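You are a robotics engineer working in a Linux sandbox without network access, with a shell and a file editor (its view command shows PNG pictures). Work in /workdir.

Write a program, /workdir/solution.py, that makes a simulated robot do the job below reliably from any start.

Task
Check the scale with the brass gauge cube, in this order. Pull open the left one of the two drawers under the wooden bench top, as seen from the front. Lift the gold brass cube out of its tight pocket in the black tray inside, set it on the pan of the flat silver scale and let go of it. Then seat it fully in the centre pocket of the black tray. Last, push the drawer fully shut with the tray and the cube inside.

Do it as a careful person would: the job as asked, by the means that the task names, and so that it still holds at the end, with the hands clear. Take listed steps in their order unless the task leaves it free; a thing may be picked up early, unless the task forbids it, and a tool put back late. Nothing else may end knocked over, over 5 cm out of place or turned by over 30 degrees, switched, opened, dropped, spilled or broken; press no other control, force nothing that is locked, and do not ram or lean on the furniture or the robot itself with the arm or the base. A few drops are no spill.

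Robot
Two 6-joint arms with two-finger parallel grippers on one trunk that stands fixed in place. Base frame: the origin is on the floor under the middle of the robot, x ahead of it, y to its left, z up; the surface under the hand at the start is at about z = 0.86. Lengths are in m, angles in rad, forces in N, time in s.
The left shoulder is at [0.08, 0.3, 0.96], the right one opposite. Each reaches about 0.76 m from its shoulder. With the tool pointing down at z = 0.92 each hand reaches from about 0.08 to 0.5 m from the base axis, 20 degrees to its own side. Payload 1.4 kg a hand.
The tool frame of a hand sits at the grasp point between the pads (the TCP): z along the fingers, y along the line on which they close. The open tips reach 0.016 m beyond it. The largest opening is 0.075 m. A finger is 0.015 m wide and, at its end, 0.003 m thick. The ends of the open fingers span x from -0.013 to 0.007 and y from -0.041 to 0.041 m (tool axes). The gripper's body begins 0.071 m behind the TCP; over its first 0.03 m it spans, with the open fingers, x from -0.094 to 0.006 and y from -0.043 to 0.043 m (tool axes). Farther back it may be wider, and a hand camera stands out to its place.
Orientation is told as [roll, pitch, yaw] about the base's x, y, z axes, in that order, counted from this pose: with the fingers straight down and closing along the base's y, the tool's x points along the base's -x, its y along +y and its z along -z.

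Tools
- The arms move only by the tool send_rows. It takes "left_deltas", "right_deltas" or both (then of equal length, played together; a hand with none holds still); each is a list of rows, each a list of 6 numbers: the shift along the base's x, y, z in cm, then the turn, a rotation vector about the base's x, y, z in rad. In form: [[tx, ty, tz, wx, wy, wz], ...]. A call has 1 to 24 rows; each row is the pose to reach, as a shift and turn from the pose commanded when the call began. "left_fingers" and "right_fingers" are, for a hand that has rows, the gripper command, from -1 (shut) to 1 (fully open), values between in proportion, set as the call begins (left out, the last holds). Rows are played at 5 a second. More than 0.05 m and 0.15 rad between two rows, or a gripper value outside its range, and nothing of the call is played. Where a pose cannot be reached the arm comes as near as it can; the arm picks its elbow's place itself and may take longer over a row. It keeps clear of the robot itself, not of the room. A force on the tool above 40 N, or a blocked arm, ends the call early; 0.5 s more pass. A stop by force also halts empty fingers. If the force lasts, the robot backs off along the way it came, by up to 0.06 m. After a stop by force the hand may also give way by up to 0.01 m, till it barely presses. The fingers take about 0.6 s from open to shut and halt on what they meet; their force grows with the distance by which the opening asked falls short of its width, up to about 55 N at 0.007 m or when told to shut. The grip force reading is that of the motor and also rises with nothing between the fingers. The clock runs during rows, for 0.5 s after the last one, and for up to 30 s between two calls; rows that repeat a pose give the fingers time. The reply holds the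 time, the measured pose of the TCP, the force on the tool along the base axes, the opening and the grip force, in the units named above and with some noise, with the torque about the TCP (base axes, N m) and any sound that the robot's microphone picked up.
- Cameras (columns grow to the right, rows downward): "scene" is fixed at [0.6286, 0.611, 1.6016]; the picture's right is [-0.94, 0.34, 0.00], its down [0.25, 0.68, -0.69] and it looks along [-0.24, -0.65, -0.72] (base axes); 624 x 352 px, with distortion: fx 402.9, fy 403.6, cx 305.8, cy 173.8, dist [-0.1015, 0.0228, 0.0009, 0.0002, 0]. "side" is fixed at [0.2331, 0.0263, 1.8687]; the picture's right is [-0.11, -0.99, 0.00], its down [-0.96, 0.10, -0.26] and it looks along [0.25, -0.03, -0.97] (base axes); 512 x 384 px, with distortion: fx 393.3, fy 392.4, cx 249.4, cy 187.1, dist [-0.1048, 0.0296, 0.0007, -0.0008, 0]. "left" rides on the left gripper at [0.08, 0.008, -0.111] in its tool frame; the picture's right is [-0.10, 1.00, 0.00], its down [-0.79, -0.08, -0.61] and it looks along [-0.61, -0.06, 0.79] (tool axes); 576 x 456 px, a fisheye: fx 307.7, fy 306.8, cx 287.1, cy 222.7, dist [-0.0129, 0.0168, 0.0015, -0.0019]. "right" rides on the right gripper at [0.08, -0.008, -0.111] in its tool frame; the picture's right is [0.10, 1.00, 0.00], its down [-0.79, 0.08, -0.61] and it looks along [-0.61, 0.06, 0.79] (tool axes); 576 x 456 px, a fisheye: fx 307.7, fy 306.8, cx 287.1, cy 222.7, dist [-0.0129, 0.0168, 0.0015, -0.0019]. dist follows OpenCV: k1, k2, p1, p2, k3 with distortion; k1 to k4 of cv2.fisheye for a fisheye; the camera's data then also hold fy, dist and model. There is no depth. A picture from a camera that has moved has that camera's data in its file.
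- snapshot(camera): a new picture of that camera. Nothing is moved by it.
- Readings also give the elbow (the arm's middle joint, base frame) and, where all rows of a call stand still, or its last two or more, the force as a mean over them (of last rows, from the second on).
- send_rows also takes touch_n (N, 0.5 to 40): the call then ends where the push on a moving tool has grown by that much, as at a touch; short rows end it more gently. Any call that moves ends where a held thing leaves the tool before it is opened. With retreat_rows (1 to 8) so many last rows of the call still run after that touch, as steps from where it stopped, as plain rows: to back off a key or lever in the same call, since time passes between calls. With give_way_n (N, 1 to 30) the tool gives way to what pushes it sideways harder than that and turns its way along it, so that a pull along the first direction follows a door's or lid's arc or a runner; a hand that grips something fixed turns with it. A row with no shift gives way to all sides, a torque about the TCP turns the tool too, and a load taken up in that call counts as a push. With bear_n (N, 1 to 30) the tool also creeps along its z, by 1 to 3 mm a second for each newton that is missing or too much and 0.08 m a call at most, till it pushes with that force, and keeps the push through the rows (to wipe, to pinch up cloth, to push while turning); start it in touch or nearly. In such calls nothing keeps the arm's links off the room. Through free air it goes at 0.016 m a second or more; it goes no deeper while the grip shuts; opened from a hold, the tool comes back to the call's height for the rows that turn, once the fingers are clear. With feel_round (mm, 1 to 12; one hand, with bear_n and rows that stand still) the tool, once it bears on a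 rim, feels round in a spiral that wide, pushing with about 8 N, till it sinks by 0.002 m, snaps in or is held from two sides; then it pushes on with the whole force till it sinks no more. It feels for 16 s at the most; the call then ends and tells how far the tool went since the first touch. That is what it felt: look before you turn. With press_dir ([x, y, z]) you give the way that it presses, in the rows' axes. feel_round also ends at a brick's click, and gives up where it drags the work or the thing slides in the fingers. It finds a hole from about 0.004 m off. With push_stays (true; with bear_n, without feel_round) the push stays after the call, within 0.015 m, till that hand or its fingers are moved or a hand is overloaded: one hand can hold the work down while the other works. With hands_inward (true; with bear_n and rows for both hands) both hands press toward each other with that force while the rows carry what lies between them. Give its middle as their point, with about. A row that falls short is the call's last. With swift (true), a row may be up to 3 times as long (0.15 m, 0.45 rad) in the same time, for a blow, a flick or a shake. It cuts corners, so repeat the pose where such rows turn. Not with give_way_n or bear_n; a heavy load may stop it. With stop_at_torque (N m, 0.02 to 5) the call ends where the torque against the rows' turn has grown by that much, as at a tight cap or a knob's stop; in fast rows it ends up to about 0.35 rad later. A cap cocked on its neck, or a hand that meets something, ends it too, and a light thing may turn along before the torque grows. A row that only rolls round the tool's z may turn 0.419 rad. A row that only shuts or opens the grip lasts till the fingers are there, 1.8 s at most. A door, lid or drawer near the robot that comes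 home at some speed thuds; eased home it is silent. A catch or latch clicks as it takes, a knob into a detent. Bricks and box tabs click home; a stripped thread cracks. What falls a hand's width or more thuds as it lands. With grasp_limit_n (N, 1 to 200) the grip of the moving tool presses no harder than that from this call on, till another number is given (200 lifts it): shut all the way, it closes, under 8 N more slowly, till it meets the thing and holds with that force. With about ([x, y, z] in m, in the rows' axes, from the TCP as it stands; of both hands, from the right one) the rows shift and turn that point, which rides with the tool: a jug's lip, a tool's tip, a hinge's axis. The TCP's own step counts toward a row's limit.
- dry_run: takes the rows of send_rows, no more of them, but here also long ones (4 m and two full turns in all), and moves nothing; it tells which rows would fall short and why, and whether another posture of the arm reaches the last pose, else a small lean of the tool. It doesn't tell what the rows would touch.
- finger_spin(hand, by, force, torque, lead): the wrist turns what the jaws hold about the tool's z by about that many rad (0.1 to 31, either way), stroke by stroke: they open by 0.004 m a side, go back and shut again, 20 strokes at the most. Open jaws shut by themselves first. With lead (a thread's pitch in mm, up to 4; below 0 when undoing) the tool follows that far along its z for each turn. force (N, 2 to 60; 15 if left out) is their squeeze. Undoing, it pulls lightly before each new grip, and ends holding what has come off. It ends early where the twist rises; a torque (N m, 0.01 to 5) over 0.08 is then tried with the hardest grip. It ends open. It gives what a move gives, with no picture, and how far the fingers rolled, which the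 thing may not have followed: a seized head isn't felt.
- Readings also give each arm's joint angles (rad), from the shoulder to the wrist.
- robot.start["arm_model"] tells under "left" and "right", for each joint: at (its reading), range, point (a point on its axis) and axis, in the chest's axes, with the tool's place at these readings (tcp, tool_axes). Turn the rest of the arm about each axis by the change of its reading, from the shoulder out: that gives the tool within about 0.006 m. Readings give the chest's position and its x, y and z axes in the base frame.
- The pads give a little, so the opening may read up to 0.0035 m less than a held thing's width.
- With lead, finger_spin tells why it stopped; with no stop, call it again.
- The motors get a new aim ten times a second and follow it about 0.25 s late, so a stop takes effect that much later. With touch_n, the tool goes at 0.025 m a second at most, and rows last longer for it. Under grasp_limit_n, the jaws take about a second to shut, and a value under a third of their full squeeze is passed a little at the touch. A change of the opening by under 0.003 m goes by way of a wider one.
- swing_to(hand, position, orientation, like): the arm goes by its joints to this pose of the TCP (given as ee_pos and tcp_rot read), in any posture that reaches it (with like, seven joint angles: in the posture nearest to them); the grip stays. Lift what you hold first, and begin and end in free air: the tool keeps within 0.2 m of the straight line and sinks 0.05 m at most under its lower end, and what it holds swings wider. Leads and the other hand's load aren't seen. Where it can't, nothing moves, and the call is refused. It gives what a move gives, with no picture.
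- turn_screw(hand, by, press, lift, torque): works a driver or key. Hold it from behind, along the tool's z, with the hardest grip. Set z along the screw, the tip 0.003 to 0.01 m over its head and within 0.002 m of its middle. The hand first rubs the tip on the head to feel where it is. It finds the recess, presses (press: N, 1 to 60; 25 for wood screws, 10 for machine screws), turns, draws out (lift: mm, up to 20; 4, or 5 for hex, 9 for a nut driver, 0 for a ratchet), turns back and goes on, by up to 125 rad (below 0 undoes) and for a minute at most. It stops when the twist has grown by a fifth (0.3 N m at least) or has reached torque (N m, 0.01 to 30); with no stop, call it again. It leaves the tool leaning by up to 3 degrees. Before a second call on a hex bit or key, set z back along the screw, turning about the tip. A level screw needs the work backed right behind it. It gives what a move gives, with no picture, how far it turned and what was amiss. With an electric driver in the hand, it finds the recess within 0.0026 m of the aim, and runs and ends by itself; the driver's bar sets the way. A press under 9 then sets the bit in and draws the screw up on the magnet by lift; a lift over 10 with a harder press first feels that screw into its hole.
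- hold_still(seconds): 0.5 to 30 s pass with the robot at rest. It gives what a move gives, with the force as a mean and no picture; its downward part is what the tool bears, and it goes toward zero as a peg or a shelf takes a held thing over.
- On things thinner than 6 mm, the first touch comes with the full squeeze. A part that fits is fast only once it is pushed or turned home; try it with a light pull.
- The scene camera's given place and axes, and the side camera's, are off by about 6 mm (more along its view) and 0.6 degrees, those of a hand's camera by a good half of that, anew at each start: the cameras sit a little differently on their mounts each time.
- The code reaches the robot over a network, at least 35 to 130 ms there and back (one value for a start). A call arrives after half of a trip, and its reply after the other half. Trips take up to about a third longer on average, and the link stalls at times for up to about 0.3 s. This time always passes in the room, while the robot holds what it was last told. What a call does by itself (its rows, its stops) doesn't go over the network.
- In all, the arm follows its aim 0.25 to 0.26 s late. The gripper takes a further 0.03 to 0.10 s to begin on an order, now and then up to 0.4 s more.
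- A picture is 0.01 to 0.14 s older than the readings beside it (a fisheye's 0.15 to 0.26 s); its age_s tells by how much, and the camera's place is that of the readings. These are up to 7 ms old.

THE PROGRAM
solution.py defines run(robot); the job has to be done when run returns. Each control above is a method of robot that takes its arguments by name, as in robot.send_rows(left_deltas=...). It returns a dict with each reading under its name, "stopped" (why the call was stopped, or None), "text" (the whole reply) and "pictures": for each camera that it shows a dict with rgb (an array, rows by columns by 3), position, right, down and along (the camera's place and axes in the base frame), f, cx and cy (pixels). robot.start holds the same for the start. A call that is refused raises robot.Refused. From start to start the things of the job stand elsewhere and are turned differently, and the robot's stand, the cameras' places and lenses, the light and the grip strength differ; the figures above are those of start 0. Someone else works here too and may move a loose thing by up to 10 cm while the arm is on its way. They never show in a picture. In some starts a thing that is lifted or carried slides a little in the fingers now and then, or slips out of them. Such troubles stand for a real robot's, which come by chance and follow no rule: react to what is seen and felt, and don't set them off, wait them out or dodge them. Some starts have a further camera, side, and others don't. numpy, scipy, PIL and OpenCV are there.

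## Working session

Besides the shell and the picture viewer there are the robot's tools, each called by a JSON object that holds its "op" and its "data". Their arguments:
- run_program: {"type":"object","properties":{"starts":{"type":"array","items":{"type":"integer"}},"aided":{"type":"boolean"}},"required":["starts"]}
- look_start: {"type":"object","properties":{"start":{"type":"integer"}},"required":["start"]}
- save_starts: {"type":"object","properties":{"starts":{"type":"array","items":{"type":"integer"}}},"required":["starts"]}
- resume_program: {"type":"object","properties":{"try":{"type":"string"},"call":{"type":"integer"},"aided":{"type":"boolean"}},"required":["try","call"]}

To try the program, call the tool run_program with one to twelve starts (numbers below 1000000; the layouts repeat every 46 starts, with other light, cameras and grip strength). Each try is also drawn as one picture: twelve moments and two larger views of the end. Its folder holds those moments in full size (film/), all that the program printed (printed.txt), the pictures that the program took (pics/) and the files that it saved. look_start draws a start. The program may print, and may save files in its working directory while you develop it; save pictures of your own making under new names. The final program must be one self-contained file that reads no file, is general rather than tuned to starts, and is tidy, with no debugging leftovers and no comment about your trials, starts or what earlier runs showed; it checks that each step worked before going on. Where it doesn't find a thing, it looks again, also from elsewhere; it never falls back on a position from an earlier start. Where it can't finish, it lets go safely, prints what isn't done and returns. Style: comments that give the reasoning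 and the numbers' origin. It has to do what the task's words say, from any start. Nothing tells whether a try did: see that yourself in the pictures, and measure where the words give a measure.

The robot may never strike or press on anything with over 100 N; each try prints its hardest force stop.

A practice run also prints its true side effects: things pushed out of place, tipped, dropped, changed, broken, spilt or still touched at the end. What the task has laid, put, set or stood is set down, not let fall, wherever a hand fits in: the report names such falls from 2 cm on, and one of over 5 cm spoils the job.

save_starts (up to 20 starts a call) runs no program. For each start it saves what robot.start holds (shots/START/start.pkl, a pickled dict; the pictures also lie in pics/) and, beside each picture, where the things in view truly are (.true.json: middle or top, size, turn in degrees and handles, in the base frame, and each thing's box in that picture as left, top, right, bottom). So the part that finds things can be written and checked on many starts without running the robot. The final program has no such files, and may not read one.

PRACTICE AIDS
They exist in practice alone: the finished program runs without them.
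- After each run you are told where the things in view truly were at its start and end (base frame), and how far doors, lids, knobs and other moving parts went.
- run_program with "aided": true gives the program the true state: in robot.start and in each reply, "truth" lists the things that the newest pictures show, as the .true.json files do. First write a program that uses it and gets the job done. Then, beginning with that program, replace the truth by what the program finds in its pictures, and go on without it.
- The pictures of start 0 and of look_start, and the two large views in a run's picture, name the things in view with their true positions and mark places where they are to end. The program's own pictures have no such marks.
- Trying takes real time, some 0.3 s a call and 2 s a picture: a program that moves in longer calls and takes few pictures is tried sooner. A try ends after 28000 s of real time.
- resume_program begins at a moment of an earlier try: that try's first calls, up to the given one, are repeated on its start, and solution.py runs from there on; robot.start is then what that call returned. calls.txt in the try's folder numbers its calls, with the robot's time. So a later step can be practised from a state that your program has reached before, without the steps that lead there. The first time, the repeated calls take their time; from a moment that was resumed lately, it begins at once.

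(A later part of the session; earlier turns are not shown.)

```bash
cd /workdir; cat src/30_vision.py src/35_finding.py
```

```text
# ---------------------------------------------------------------------------
# Pictures
# ---------------------------------------------------------------------------

# The corners of one finger in the tool's frame, with y counted from its pad.
FINGER = np.array([[0.007, 0, 0.016], [-0.013, 0, 0.016], [0.007, 0.003, 0.016],
                   [-0.013, 0.003, 0.016], [0.007, 0.022, -0.045], [-0.032, 0, -0.014],
                   [0.007, 0, -0.058], [0.007, 0.022, -0.058], [-0.09, 0, -0.038],
                   [-0.09, 0.022, -0.038]])


class View:
    """One picture, with the place of its camera and of the tool that carries that.  These
    start out as the robot reckons them; for a fixed camera the base stands for the tool."""

    def __init__(self, picture, tool=ORIGIN, gap=None):
        self.tool = tool
        self.eye = np.array(picture["position"], float)
        self.axes = np.array([picture[name] for name in ("right", "down", "along")], float)
        self.focal = np.array([picture["f"], picture.get("fy", picture["f"])])
        self.middle = np.array([picture["cx"], picture["cy"]])
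        self.dist = np.r_[picture.get("dist", []), np.zeros(5)][:5]
        self.fisheye = picture.get("model") == "fisheye"
        rgb = cv2.GaussianBlur(picture["rgb"].astype(np.float32), (0, 0), 0.6)
        self.free = np.pad(np.ones((rgb.shape[0] - 6, rgb.shape[1] - 6), np.float32), 3)
        if self.fisheye:  # the lens leaves the picture's corners black
            rows, columns = np.indices(self.free.shape)
            self.free[np.hypot(columns - self.middle[0], rows - self.middle[1]) > 315] = 0
        # Over a quarter of any picture is grey (gripper, drawer, floor): that shows its cast.
        red, _, blue = rgb[self.free > 0].T + 1
        cast = np.sqrt(np.percentile(red / blue, 25))
        self.rgb = rgb * np.float32([1 / cast, 1, cast])
        red, green, blue = np.moveaxis(self.rgb, -1, 0)
        # Shadows scale a picture, so edges are weighed by ratios: the log of the
        # brightness, and the share of red over blue (0 for grey, 0.2 for wood).
        self.light = np.log((red + green + blue) / 3 + 8)
        self.warmth = (red - blue) / (red + blue + 16)
        self.wood = np.log(np.maximum(red - blue, 0) + 25)
        self.whole = self.free.copy()
        if gap is not None:
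            for side in (1, -1):
                self.hide(tool.place((FINGER + [0, gap / 2, 0]) * [1, side, 1]))
            self.hide(tool.place(corners((-0.094, -0.06, -0.11), (0.007, 0.06, -0.055))))

    def refer_to(self, frame):
        """From now on, tell this view in another frame (which is given in the present one)."""
        self.eye, self.axes = frame.local(self.eye), self.axes @ frame.R
        self.tool = frame.inverse() @ self.tool

    def project(self, points):
        x, y, z = np.moveaxis((np.asarray(points, float) - self.eye) @ self.axes.T, -1, 0)
        k = self.dist
        if self.fisheye:
            radius = np.maximum(np.hypot(x, y), 1e-9)
            angle = np.arctan2(radius, z)
            s = angle * (1 + np.polyval([k[3], k[2], k[1], k[0], 0], angle ** 2)) / radius
            flat, ahead = np.stack([x * s, y * s], -1), angle < 1.7
        else:
            x, y = x / np.maximum(z, 1e-3), y / np.maximum(z, 1e-3)
            r2 = x * x + y * y
            s = 1 + np.polyval([k[4], k[1], k[0], 0], r2)
            flat = np.stack([x * s + 2 * k[2] * x * y + k[3] * (r2 + 2 * x * x),
                             y * s + 2 * k[3] * x * y + k[2] * (r2 + 2 * y * y)], -1)
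            ahead = (z > 0.01) & (r2 < 2.5)
        return np.where(ahead[..., None], flat * self.focal + self.middle, -1000.0)

    def ray(self, pixel):
        K = np.array([[self.focal[0], 0, self.middle[0]], [0, self.focal[1], self.middle[1]],
                      [0, 0, 1]])
        pixel = np.array(pixel, float).reshape(1, 1, 2)
        flat = (cv2.fisheye.undistortPoints(pixel, K, self.dist[:4]) if self.fisheye
                else cv2.undistortPoints(pixel, K, self.dist))
        return unit(np.r_[flat.ravel(), 1] @ self.axes)

    def hide(self, solid, rim=6):
        """Mark what lies behind a convex solid as unusable; the rim (px) allows for
        the camera's seat on its mount."""
        mix = np.linspace(0, 1, 6)[:, None, None, None]  # a fisheye bends the edges
        pixels = self.project(mix * solid + (1 - mix) * solid[:, None]).reshape(-1, 2)
        hull = cv2.convexHull(pixels[pixels[:, 0] > -1000].round().astype(np.int32))
        cv2.fillConvexPoly(self.free, hull, 0)
        cv2.polylines(self.free, [hull], True, 0, 2 * rim + 1)


def sample(image, pixels):
    """The image's values at an array of (column, row) pairs; zero outside it."""
    grid = np.asarray(pixels, np.float32).reshape(len(pixels), -1, 2)
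    values = cv2.remap(image, grid, None, cv2.INTER_LINEAR)
    return values.reshape(pixels.shape[:-1] + image.shape[2:])


def find_rectangle(view, image, step, size, guess, span, yaws, cell=0.002):
    """Search the level plane through guess for a rectangle that is lower in image than its
    surroundings, by about step.  Gives its pose and the share of its outline that shows."""
    half = np.round(np.array(size) / 2 / cell).astype(int)
    strip, count = 4, int(span / cell)
    x, y = [np.arange(-n, n + 1) * cell for n in half + count + strip]
    grid = np.stack(np.broadcast_arrays(x[:, None], y, 0.0), -1)
    best = (guess, 0.0)
    for yaw in yaws:
        frame = upright(guess.p, guess.yaw + yaw)
        pixels = view.project(frame.place(grid))
        values, free = sample(image, pixels), sample(view.free, pixels)
        score = 0
        for axis, side in itertools.product((0, 1), (1, -1)):
            out, back = (np.roll(values, -s * side * strip // 2, axis) for s in (1, -1))
            rise = np.clip((out - back) / step, -0.5, 1)
            rise *= np.roll(free, strip // 2, axis) * np.roll(free, -strip // 2, axis)
            length = 2 * half[1 - axis] + 1
            along = cv2.blur(rise, (length, 3) if axis == 0 else (3, length))
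            score = score + np.roll(along, -side * half[axis], axis) / 4
        inner = tuple(slice(n + strip, -n - strip) for n in half)
        at = np.unravel_index(np.argmax(score[inner]), score[inner].shape)
        if score[inner][at] > best[1]:
            best = (Pose(frame.place(grid[inner][at]), frame.R), float(score[inner][at]))
    return best


def edge(start, end, rising, step, count, layer=0):
    """Rows of (point, direction, the way in which the image rises across it, usual rise,
    layer of the image in which it shows)."""
    start, end = np.array(start, float), np.array(end, float)
    points = start + (np.arange(count)[:, None] + 0.5) / count * (end - start)
    return np.c_[points, np.tile(np.r_[unit(end - start), rising, step, layer], (count, 1))]


def edge_profiles(view, image, usable, edges, pose, reach):
    """For each edge point in view: how clear an edge (0 to 1) lies at each half pixel across
    it, out to reach, and how many pixels it moves across by a shift and a turn of the model."""
    points, usual, layers = edges[:, :3], edges[:, 9:10], edges[:, 10].astype(int)
    pixels = view.project(pose.place(points))
    jacobian = 1e4 * (view.project(pose.place(points[:, None] + 1e-4 * np.eye(3))) - pixels[:, None])
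    along, rising = (np.einsum("nk,nkp->np", edges[:, k:k + 3], jacobian) for k in (3, 6))
    along = unit(along)
    across = unit(rising - along * np.sum(rising * along, -1, keepdims=True))
    line = pixels[:, None] + np.arange(-reach - 1, reach + 1.01, 0.5)[:, None] * across[:, None]
    profile = sample(image, line + along[:, None]) + sample(image, line - along[:, None])
    profile = np.atleast_3d(profile)[np.arange(len(edges)), :, layers]
    free = sample(usable, line) > 0.99
    rise = np.maximum(profile[:, 4:] - profile[:, :-4], 0) * free[:, 4:] * free[:, :-4] / 2
    seen, slopes = free[:, 2 * reach + 2], np.einsum("nkp,np->nk", jacobian, across)
    # The ratio keeps a harsh edge from outweighing faint ones, and leaves each peak in place.
    return np.float32(rise / (rise + usual / 2))[seen], np.c_[slopes, np.cross(points, slopes)][seen]


def fit_edges(view, image, edges_from, guess, shift, lean, reach, usable=None):
    """Move a model from guess until its edges lie on the picture's.  shift and lean say how
    far off the guess may be, per axis of the model, and reach how far that is in pixels.
    A swarm of poses is scattered ever less widely over ever less blurred edges, and the best
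    are kept.  Gives the pose and its support, the share of its edge points that show."""
    spread = np.r_[np.broadcast_to(shift, 3), np.broadcast_to(lean, 3)]
    random, swarm = np.random.default_rng(0), np.zeros((40, 6))
    for blur in np.geomspace(reach / 4, 0.15, 18):
        change = swarm[0]
        pose = guess @ Pose(change[:3], turn(change[3:]))
        clear, slopes = edge_profiles(view, image, view.free if usable is None else usable,
                                      edges_from(pose.local(view.eye)), pose, reach)
        if len(clear) < 15:
            return guess, 0.0
        width = 2 * int(blur) + 1
        table = cv2.blur(cv2.dilate(clear, np.ones((1, width))), (width, 1))
        scatter = np.linalg.inv(slopes.T @ slopes / len(slopes) / blur ** 2 + np.diag(spread ** -2.0))
        steps = random.multivariate_normal(np.zeros(6), scatter, (20, 40))
        swarm = (swarm + steps * np.linspace(0, 1.5, 20)[:, None, None]).reshape(-1, 6)
        columns = 2 * ((swarm - change) @ slopes.T + reach)
        scores = sample(table, np.stack(np.broadcast_arrays(columns, np.arange(len(clear))), -1)).mean(1)
        swarm = swarm[np.argsort(0.002 * np.sum((swarm / spread) ** 2, 1) - scores)[:40]]
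    change = swarm.mean(0)
    return guess @ Pose(change[:3], turn(change[3:])), float(np.mean(clear[:, 2 * reach] > 0.4))


def slide_edges(view, image, edges, shifts, yaws=(0.0,), width=0.002, pivot=None):
    """Try a model at each shift, and at each yaw about pivot or the tool.  Gives the pose at which
    its edges show best, and how well, from 0 to 1; edges mostly out of view count for less."""
    best = (ORIGIN, 0.0)
    for yaw in yaws:
        frame = pivoted(view.tool.p if pivot is None else pivot, about(2, yaw))
        points = edges[:, :3] + shifts[:, None]
        high, low = (view.project(frame.place(points + sign * width * edges[:, 6:9]))
                     for sign in (1, -1))
        seen = sample(view.free, high) * sample(view.free, low)
        rise = np.tanh((sample(image, high) - sample(image, low)) / edges[:, 9])
        scores = np.sum(rise * seen, 1) / np.maximum(seen.sum(1), len(edges) / 3)
        if scores.max() > best[1]:
            best = (frame @ upright(shifts[np.argmax(scores)]), float(scores.max()))
    return best


SIDES = [(np.array([x, y, 0.0]), np.array([-y, x, 0.0]))
         for x, y in ((1, 0), (0, 1), (-1, 0), (0, -1))]  # (outward, along) of a square


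def tray_outline(eye):
    """The dark tray against the lighter floor.  Its sides and its pockets' walls are darker
    still, so each that faces the eye, and is at least a pixel wide, gives two edges."""
    edges, half = [], TRAY_SIDE / 2
    for out, along in SIDES:
        edges.append(edge(out * half - along * half, out * half + along * half,
                          -out if eye @ out > half else out, 0.15, 20))
        walls = [(out * half, half, TRAY_THICKNESS, 0, 20)] + [
            (POCKET_PITCH * np.array([row, column, 0]) - out * POCKET_SIDE / 2,
             POCKET_SIDE * 0.45, POCKET_DEPTH, 1, 4) for row in (-1, 0, 1) for column in (-1, 0, 1)]
        for top, reach, height, with_rim, count in walls:
            if height * (eye - top) @ out / np.sum((eye - top) ** 2) > with_rim / 300:
                edges += [edge(middle - along * reach, middle + along * reach, rising, 0.15, count)
                          for middle, rising in ((top - height * UP, out), (top, -out))[:1 + with_rim]]
    return np.vstack(edges)


def scale_outline(eye):
    """The grey plate against the wood, without its rounded corners."""
    edges, half = [], np.r_[np.array(SCALE_SIZE) / 2, 0]
    for out, along in SIDES:
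        middle = out * half - UP * SCALE_PLATE * (eye @ out > abs(out @ half))
        reach = along * (abs(along @ half) - 0.02)
        edges.append(edge(middle - reach, middle + reach, out, 0.05, 24))
    return np.vstack(edges)


def gold_patches(view):
    """Middles and areas (px) of the patches that have the colour of brass: both red and
    green far above blue.  On this measure wood stays under 0.22 and brass is over 0.35."""
    red, green, blue = np.moveaxis(view.rgb, -1, 0)
    gold = (np.minimum(red, 1.1 * green) - blue) / (red + blue + 16) * (red > 0.97 * green)
    count, labels, stats, _ = cv2.connectedComponentsWithStats((gold > 0.27).astype(np.uint8))
    patches = []
    for label in np.flatnonzero(stats[1:, cv2.CC_STAT_AREA] >= 12) + 1:
        # A glint bleaches part of a face, so take the patch's convex hull.
        hull = cv2.convexHull(cv2.findNonZero((labels == label).astype(np.uint8)))
        moments = cv2.moments(hull)
        if moments["m00"] > 0:
            patches.append((np.array([moments["m10"], moments["m01"]]) / moments["m00"],
                            moments["m00"] + cv2.arcLength(hull, True) / 2))
    return patches


def fit_cube(view, guess, shift, lean):
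    """Fit the cube's outline, and the creases between its faces, to the picture."""
    red, green, blue = np.moveaxis(view.rgb, -1, 0)
    radius = np.linalg.norm(view.project(guess.p + CUBE * view.axes[0]) - view.project(guess.p))
    angles = np.linspace(0, 2 * np.pi, 60)
    ring = view.project(guess.p) + 1.1 * radius * np.c_[np.cos(angles), np.sin(angles)]
    # Linear in the colours, so that blur does not shift its edges, and at most zero on the
    # background.  A face that mirrors a lamp turns white, and counts by its brightness.
    warmth = max(np.percentile(sample(view.warmth, ring), 85), 0.1)
    gold = np.maximum(red - blue - warmth * (red + blue),
                      0.6 * (green - 1.6 * np.percentile(sample(green, ring), 80)))
    normals = np.vstack([np.eye(3), -np.eye(3)])
    top = np.argmax(normals @ guess.R[2])

    def cube_edges(eye):
        facing = np.sum(unit(eye - normals * CUBE / 2) * normals, 1)
        edges = []
        for a, b in itertools.permutations(range(6), 2):
            along, out = np.cross(normals[a], normals[b]), normals[a] + normals[b]
            if facing[a] < 0 or not along.any():
                continue
            axis, half = out * (CUBE / 2 - CUBE_ROUNDING - CUBE_DARK_RIM), along * CUBE * 0.42
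            if facing[b] < 0:
                sideways = unit(np.cross(eye - axis, along))
                middle = axis + CUBE_ROUNDING * sideways * np.sign(sideways @ out)
                edges.append(edge(middle - half, middle + half, -out, 12, 8))
            elif a == top and min(facing[a], facing[b]) > 0.2:
                # The lamps glint along the top's rounded edges, above the duller sides.
                middle = out * (CUBE / 2 - CUBE_DARK_RIM)
                edges.append(edge(middle - half, middle + half, normals[a] - normals[b], 30, 8, 1))
        return np.vstack(edges)

    return fit_edges(view, np.dstack([gold, green]), cube_edges, guess, shift, lean,
                     int(0.4 * radius) + 3, view.whole)


# ---------------------------------------------------------------------------
# Finding the things.  Poses go in and come out in the frame that the view is told in.
# ---------------------------------------------------------------------------

def find_flat(view, image, step, size, outline, guess, span):
    """Fit a flat thing that lies at guess, or within span of it: (pose, support)."""
    # A hand's camera is up to some centimetres and degrees off its reckoned pose.
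    starts = [guess] + [find_rectangle(view, image, step, size, guess.shifted(rise * UP), span,
                                       np.arange(-40, 46, 10) * DEG, max(size) / 70)[0]
                        for rise in (-0.025, 0, 0.025) if span]
    reach = int(np.clip(0.025 * view.focal[0] / np.linalg.norm(guess.p - view.eye), 8, 48))
    fits = [fit_edges(view, image, outline, start, 0.015 if span else 0.008, 3 * DEG, reach)
            for start in starts]
    # A thing of another size would match too, but only at another height.
    return max(fits, key=lambda fit: fit[1] - 2 * abs(fit[0].p[2] - guess.p[2]))


def find_tray(view, guess, span):
    """The cubes in it hide up to a third of its edges."""
    pose, support = find_flat(view, view.light, 0.25, [TRAY_SIDE] * 2, tray_outline, guess, span)
    return pose if support > 0.6 else None


def find_scale(view, guess, span):
    """Other things on the bench may match three of its sides, so nearly all must show."""
    # Blue things are cooler than the wood too, and must not pass for the grey plate.
    image = np.where(cv2.erode(view.warmth, np.ones((5, 5))) < -0.18, np.float32(0.3), view.warmth)
    pose, support = find_flat(view, image, 0.12, SCALE_SIZE, scale_outline, guess, span)
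    return pose if support > 0.85 else None


def find_cube(view, guess, span, lean, yaws=(0,)):
    """Look for the cube within span of guess, and turned from it by about lean, per axis,
    around one of yaws (degrees).  Its range comes from its apparent size, to about 2 %."""
    best, up = (None, 0.6), guess.R[:, 2]
    for pixel, area in gold_patches(view):
        ray = view.ray(pixel)
        way = up if ray @ up < -0.3 else ray  # a flat view cannot be ranged by the height
        reach = (guess.p - view.eye) @ way / (ray @ way)
        middle = view.eye + reach * ray
        face = (view.focal[0] * CUBE / reach) ** 2
        if reach < 0 or np.linalg.norm(middle - guess.p) > span or not 0.15 < area / face < 3:
            continue
        for yaw in yaws:
            cube, support = fit_cube(view, Pose(middle, guess.R @ about(2, yaw * DEG)),
                                     0.06 * reach, lean)
            # Other yellow things fit only at a range that puts them at the wrong height.
            if support > best[1] and abs((cube.p - guess.p) @ up) < 0.04:
                best = (cube, support)
    return best[0]


def is_seated(view, place):
    """Whether the cube sits flat in the pocket, where its pose would be place.  With one edge
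    on the rim it would lean by at least 7 degrees, and its middle would be 0.0015 m higher."""
    cube = find_cube(view, place, 0.025, 6 * DEG)
    if cube is None or cube.R[2, 2] < np.cos(5.5 * DEG):
        return False
    # The rim hides the cube's foot and so falsifies its range, but not the line of sight to it.
    sight = cube.p + np.linspace(-0.014, 0.008, 45)[:, None] * unit(cube.p - view.eye)
    play = (POCKET_SIDE - CUBE) / 2
    return distance(place.local(sight), [((-play, -play, 0), (play, play, 0))]).min() < 0.0009


def squared(pose, like):
    """The one of a square thing's four poses that is turned least from like."""
    quarters = np.round((like.inverse() @ pose).yaw / (np.pi / 2))
    return Pose(pose.p, pose.R @ about(2, -quarters * np.pi / 2))


# Finding the bench.  Each of these refers the view to the bench's frame, as far as it can.

SHIFTS = np.arange(-0.04, 0.041, 0.002)[:, None]


def register_level(view, seen, height):
    """By a thing that was seen with this pose, but is known to lie level at this height."""
    level = pivoted(view.tool.p, seen.R @ about(2, -seen.yaw))
    view.refer_to(level @ upright((level.local(seen.p)[2] - height) * UP))


def register_top(view):
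    """By the front edge of the wooden top."""
    height = SLAB_BOTTOM if view.eye[0] < BENCH_EDGE else BENCH_TOP
    slab = edge((BENCH_EDGE, -0.4, height), (BENCH_EDGE, 0.4, height), (1, 0, 1), 0.08, 80)
    pose, score = slide_edges(view, view.warmth, slab, SHIFTS * FORWARD,
                              np.arange(-5, 5.1, 0.5) * DEG)
    if score > 0.2:
        view.refer_to(pose)


def register_drawer(view, openings):
    """By the open drawer's walls.  Gives the opening, looked for near each of those given."""
    # The walls' tops are lighter than their inner faces, and so is the floor.
    front, walls = PANEL_BACK - min(openings) + 0.03, []
    for side in (1, -1):
        y = side * DRAWER_HALF_WIDTH
        walls += [edge((front, y, WALL_TOP), (-0.04, y, WALL_TOP), (0, side, 0), 0.1, 30),
                  edge((front, y, DRAWER_FLOOR), (-0.04, y, DRAWER_FLOOR), (0, -side, 0), 0.1, 30)]
    pose, score = slide_edges(view, view.light, np.vstack(walls), SHIFTS * LEFTWARD)
    if score > 0.4:
        view.refer_to(pose)
    panel = edge((PANEL_BACK, -0.3, PANEL_TOP), (PANEL_BACK, 0.3, PANEL_TOP), -FORWARD, 0.1, 60)
    shifts = np.vstack([SHIFTS - opening for opening in openings]) * FORWARD
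    pose, score = slide_edges(view, view.light, panel, shifts, width=0.0015)
    return min(-pose.p[0], DRAWER_TRAVEL) if score > 0.4 else openings[0]
```

```bash
cd /workdir; cat src/36_bench.py; cat tools/lib.py tools/seatset.py /tmp/t5.py tools/ov.py
```

```text
def register_roughly(view):
    """By the longest edge of wood that faces the robot, for a view told in the base frame.
    Gives the bench's frame, whose origin is not yet at the handle; or None."""
    tool = view.tool
    slab = edge((BENCH_EDGE, -0.7, 0.843), (BENCH_EDGE, 0.7, 0.843), (1, 0, 0.5), 0.25, 70)
    bench, score = slide_edges(view, view.wood, slab, np.arange(0.25, 0.95, 0.01)[:, None] * FORWARD,
                               np.arange(-80, 81, 2) * DEG, 0.02, ORIGIN.p)
    if score < 0.3:
        return None
    view.refer_to(bench)
    register_top(view)
    return tool @ view.tool.inverse()


def register_left_end(view):
    """By the front of the top and that front's left end.  Tells whether they show."""
    view.refer_to(upright(view.eye * LEFTWARD))
    slab = edge((BENCH_EDGE, -0.6, SLAB_BOTTOM), (BENCH_EDGE, 0.6, SLAB_BOTTOM), UP, 0.08, 60)
    bench, score = slide_edges(view, view.warmth, slab, 3 * SHIFTS * UP,
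                               np.arange(-12, 12.1, 1) * DEG, 0.008)
    along = np.arange(-1, 1, 0.005)
    pixels = view.project(bench.place(along[:, None] * LEFTWARD + [BENCH_EDGE, 0, 0.845]))
    votes = np.sign(sample(view.warmth, pixels) - 0.08) * sample(view.free, pixels)
    end = np.argmax(np.cumsum(votes))  # the split with most wood on its right and least on its left
    view.refer_to(bench @ upright((0, along[end] - BENCH_LEFT_END, 0)))
    return score > 0.4 and votes[max(end - 40, 0):end].sum() > 25 and votes[end + 1:end + 13].sum() < -8


def front_edges(eye):
    """The long edges of the bench's front, seen from near the handle: where the dark grey
    begins and ends, the top of the wood, and its lower corner if the underside shows."""
    def slope(line):
        return (line[1] - eye[2]) / (line[0] - eye[0])

    corner = (BENCH_EDGE, SLAB_BOTTOM, UP)
    lines = [min((PANEL_FRONT, PANEL_BOTTOM, -UP), (RAIL_FRONT, RAIL_BOTTOM, -UP), key=slope),
             min((PANEL_FRONT, PANEL_TOP, UP), corner, key=slope)]
    if slope(corner) > slope(lines[1]) + 0.04:
        lines.append(corner)
    if eye[2] < BENCH_TOP:
        lines.append((BENCH_EDGE, BENCH_TOP, -UP))
    return np.vstack([edge((x, -0.2, z), (x, 0.2, z), rising, 0.25, 50) for x, z, rising in lines])


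def register_front(view):
    """By the edges of the shut drawer's front, from near by.  Tells whether they show."""
    bright = np.percentile(view.light, 80)
    image = view.wood + np.minimum(view.light, bright)
    not_grey = np.float32((view.light > bright - 0.3) | (view.warmth > 0.08))
    panel = np.array(list(itertools.product([PANEL_FRONT], np.linspace(-0.2, 0.2, 21),
                                            (0.7, 0.715, 0.73, 0.78))))

    def astray(points):
        """The share of the panel's points that miss the dark grey.  The shelf and the floor
        below have long edges too; this tells the panel from them."""
        return np.mean(sample(not_grey * view.free, view.project(points)), -1)

    shifts = np.array(list(itertools.product(np.arange(-0.05, 0.1, 0.004), [0],
                                             np.arange(-0.06, 0.061, 0.003))))
    shares = astray(panel + shifts[:, None])
    rough, _ = slide_edges(view, image, front_edges(view.eye), shifts[shares < shares.min() + 0.1],
                           np.arange(-6, 7, 3) * DEG, 0.003)
    middle = upright(HANDLE_HEIGHT * UP)

    def edges_from(eye):
        return front_edges(eye + middle.p) - np.r_[middle.p, np.zeros(8)]

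    fits = [fit_edges(view, image, edges_from, start @ middle, (0.02, 0.001, 0.02), 3 * DEG, 48)
            for start in (ORIGIN, rough)]
    pose, merit = max(((pose @ middle.inverse(), support - astray(pose.place(panel - middle.p)))
                       for pose, support in fits), key=lambda fit: fit[1])
    view.refer_to(pose)
    return merit > 0.45


def register_handle(view, span):
    """By the handle, looked for up to span along the front.  Tells whether it shows.
    The chrome's glints and dark streaks stand out from the plain panel around it."""
    busy = abs(view.light - cv2.GaussianBlur(view.light, (0, 0), 2))
    busy = cv2.GaussianBlur(np.minimum(busy, 0.1), (0, 0), 2)
    half = HANDLE_LENGTH / 2
    bow = np.vstack([np.linspace((0, -half, 0), (0, half, 0), 24),
                     *(np.linspace((0, y, 0), (PANEL_FRONT, y, 0), 6) for y in (-half, half))])
    beside = np.vstack([np.linspace((0, y + 0.015 * np.sign(y), 0), (0, 2 * y, 0), 12)
                        for y in (-half, half)])
    shifts = np.array(list(itertools.product([0], np.arange(-span, span, 0.003), SHIFTS[:, 0] / 2)))
    means = []
    for points in (bow, beside):
        pixels = view.project(points + shifts[:, None] + HANDLE_HEIGHT * UP)
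        free = sample(view.free, pixels)
        means.append(np.sum(sample(busy, pixels) * free, 1) / np.maximum(free.sum(1), 0.8 * len(points)))
    best = np.argmax(means[0] - means[1])
    view.refer_to(upright(shifts[best]))
    return means[0][best] - means[1][best] > 0.02
import sys,glob,pickle; sys.path.insert(0,'/workdir/tools')
exec(''.join(open(f).read() for f in sorted(glob.glob('/workdir/src/[0-9][0-9]_*.py'))))
from mont import mont
np.set_printoptions(precision=4,suppress=True,linewidth=200)
def load(run): return pickle.load(open(f'/workdir/runs/{run}/log.pkl','rb'))
def pics(run): return [(t,s,p,R,list(r['pictures'].values())[0],r) for t,s,p,R,r in load(run) if r.get('pictures')]
def big(v,k=2,gamma=0.6,mask=True):
    im=cv2.resize(v.rgb[...,::-1],None,fx=k,fy=k,interpolation=cv2.INTER_CUBIC); im=(np.clip(im/255.,0,1)**gamma*255).astype('uint8').copy()
    if mask:
        m=cv2.resize(v.free,None,fx=k,fy=k,interpolation=cv2.INTER_NEAREST).astype('uint8'); cv2.drawContours(im,cv2.findContours(m,cv2.RETR_LIST,cv2.CHAIN_APPROX_NONE)[0],-1,(255,0,255),1)
    return im
def dots(im,v,P,col=(0,255,0),k=2,r=1):
    for p in v.project(P).reshape(-1,2):
        if p[0]>-900: cv2.circle(im,tuple(((p*k+(k-1)/2)*16).astype(int)),int(r*16),col,-1,cv2.LINE_AA,4)
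def wire(im,v,pose,lo,hi,col=(0,255,0),k=2):
    C=corners(lo,hi)
    for i in range(8):
        for j in range(i):
            if bin(i^j).count('1')==1:
                uv=v.project(pose.place(np.linspace(C[i],C[j],40)))
                for p,q in zip(uv,uv[1:]):
                    if p[0]>-900 and q[0]>-900: cv2.line(im,tuple(((p*k+(k-1)/2)*16).astype(int)),tuple(((q*k+(k-1)/2)*16).astype(int)),col,1,cv2.LINE_AA,4)
def T(r): return {x['name']:x for x in r['truth']}
def unplain(x):
    if isinstance(x,(tuple,list)):
        if len(x)==3 and isinstance(x[0],str) and x[0]=='Pose': return Pose(x[1],x[2])
        return [unplain(y) for y in x]
    return x
def fits(run): return unplain(pickle.load(open(f'/workdir/runs/{run}/fits.pkl','rb')))
def snaps(run):
    out={}; L=load(run); s0=L[0][4]
    if 'left' not in s0.get('pictures',{}): s0=dict(L[1][4]); s0['pictures']={**L[2][4]['pictures'],**L[3][4]['pictures']}
    mount={sd:Arm.camera_pose(s0['pictures'][sd]).inverse()@Pose(np.array(s0[sd+'_ee_pos']),Rotation.from_euler('xyz',s0[sd+'_tcp_rot']).as_matrix()@TOOL_DOWN) for sd in SIGN}
    for t,sd,n,last,r in L:
        if t!='start' and r.get('pictures'):
            if sd in SIGN:
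                tool=Arm.camera_pose(r['pictures'][sd])@mount[sd]
                out[n]=(t,lambda r=r,sd=sd,tool=tool,last=last: View(r['pictures'][sd],tool,last[sd+'_finger_gap']),r)
            else: out[n]=(t,lambda r=r,sd=sd: View(r['pictures'][sd]),r)
    return out
def refer(v,tool): v.refer_to(v.tool@tool.inverse())
def overlay(run,n,k=2,crop=None,gamma=.7,S=None):
    S=S or snaps(run); v=S[n][1](); im=big(v,k,gamma); c=None
    for m,name,a,r,t0,t1 in fits(run):
        if m!=n or r is None: continue
        refer(v,t1)
        if name=='find_tray':
            wire(im,v,r,(-.068,-.068,-.011),(.068,.068,0),(0,255,0),k); wire(im,v,r,(-.014,-.014,0),(.014,.014,0),(0,255,255),k)
        if name=='find_scale': wire(im,v,r,(-.11,-.085,0),(.11,.085,0),(0,255,0),k)
        if name=='find_cube': wire(im,v,r,[-CUBE/2]*3,[CUBE/2]*3,(255,0,0),k); c=v.project(r.p)
        if name=='register_front': dots(im,v,front_edges(v.eye)[:,:3],(0,255,0),k)
        if name=='register_handle': wire(im,v,ORIGIN,(0,-.064,.752),(.037,.064,.764),(0,0,255),k)
        if name=='register_drawer':
            for lo,hi in DRAWER: wire(im,v,upright(-r*FORWARD),lo,hi,(0,160,255),k)
        if name in('register_top','register_left_end'): wire(im,v,ORIGIN,*BENCH[0],(0,0,255),k)
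    if crop:
        c=np.clip(c if c is not None else (288,200),crop,(576-crop,456-crop)).astype(int)*k; im=im[c[1]-crop*k:c[1]+crop*k,c[0]-crop*k:c[0]+crop*k].copy()
    cv2.putText(im,f'{run[4:]} #{n}',(4,20),0,.7,(0,255,255),2)
    return im
# builds /tmp/seats.pkl: pictures taken right after a release at the pocket
exec(open('/workdir/tools/lib.py').read())
import os
out=[]
for run in sorted(os.listdir('runs')):
    if run<'016': continue
    try: S=snaps(run); F=fits(run); L=load(run)
    except Exception as e: continue
    if F and len(F[0])!=6: continue
    known={}; truth={}
    for x in L: known.update(T(x[-1])); truth[x[2]]=dict(known)
    for n,name,a,r,t0,t1 in F:
        if name!='find_cube' or a[1]!=0.025 or np.ndim(a[2]): continue
        fl=[f for f in F if f[0]==n and f[1]=='find_tray' and f[3] is not None]
        t=truth[n]
        if not fl or 'brass cube' not in T(S[n][2]): continue
        f=fl[-1]; seen=squared(t1@f[5].inverse()@f[3],a[0]); c=t['brass cube']; q=t['black sample tray middle centre pocket']
        Q=upright(np.r_[q['top'][:2],TRAY_TOP],(q['yaw']+90)*DEG); rel=pocket(Q).local(c['centre'])
        tool=pocket(seen).inverse()@t1
        k=np.round((upright((0,0,0),0).inverse()@seen).yaw/(np.pi/2)); rel=about(2,-k*np.pi/2)@rel
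        r_=S[n][2]; sd=list(r_['pictures'])[0]
        out.append((run,n,r_['pictures'][sd],S[n][1]().tool,(tool.p,tool.R),rel,c.get('tilt')))
        out[-1]=out[-1][:3]+((out[-1][3].p,out[-1][3].R),)+out[-1][4:]
pickle.dump(out,open('/tmp/seats.pkl','wb')); print(len(out))
exec(open('/workdir/tools/lib.py').read())
D=pickle.load(open('/tmp/seats.pkl','rb')); n_=[0,0]
for run,n,pic,t0,t1,rel,tilt in D:
    v=View(pic,Pose(*t0),0.046); refer(v,Pose(*t1)); ok=is_seated(v,ORIGIN); true=rel[2]<0.0005; n_[int(true)]+=1
    if ok!=true:
        c=find_cube(v,ORIGIN,0.025,6*DEG)
        print(run,n,f'el {np.arcsin(unit(v.eye)[2])/DEG:.0f} range {np.linalg.norm(v.eye):.2f} TRUE {(rel*1000).round(1)} t{tilt} said {ok}',c and f'{(c.p*1000).round(1)} {(c.R[:2,2]/DEG).round(1)}')
print(n_)
import sys
exec(open('/workdir/tools/lib.py').read())
run=sys.argv[1]; S=snaps(run); crop=int(sys.argv[2]); ns=[int(x) for x in sys.argv[3:]]
k=(1 if len(ns)>2 else 2) if not crop else max(1,round(220/crop))
ims=[overlay(run,n,k,crop or None,S=S) for n in ns]
h=max(i.shape[0] for i in ims); w=max(i.shape[1] for i in ims)
ims=[cv2.copyMakeBorder(i,0,h-i.shape[0],0,w-i.shape[1],0) for i in ims]
c=min(len(ims),3 if not crop else 4)
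while len(ims)%c: ims.append(np.zeros_like(ims[0]))
cv2.imwrite('/tmp/ov.png',np.vstack([np.hstack(ims[i:i+c]) for i in range(0,len(ims),c)]))
```

```bash
cd /workdir; python tools/seatset.py; python /tmp/t5.py; python tools/ov.py 027_start29 60 108 191 278 111; cp /tmp/ov.png /tmp/a.png; python tools/ov.py 027_start19 0 247 250 252 271 273 254
```

```text
62
022_start0 379 el 64 range 0.22 TRUE [ 0.   0.  -0.5] t0 said False [-4.4 -1.2 10.5] [ 2.  -0.5]
023_start2 578 el 14 range 0.17 TRUE [ 0.8 -0.7 -0.5] t0 said False [ 7.7  0.2 -3.5] [13.9  1.3]
025_start29 616 el 19 range 0.18 TRUE [-0.7  0.7 -0.5] t0 said False [ 7.   0.2 -1.6] [-4.3  4.5]
027_start19 247 el 68 range 0.17 TRUE [ 1.   1.  -0.5] t0 said False [ 7.3 -1.7 -4.3] [-17.    5.9]
027_start29 108 el 23 range 0.20 TRUE [-1.4 -1.4 -0.5] t0 said False [ 8.6 -0.5 -3. ] [-5.3  2.7]
027_start29 191 el 26 range 0.19 TRUE [-1.4 -1.5 -0.5] t0 said False [ 7.6 -0.2 -3.3] [-5.   2.6]
[22, 40]
```

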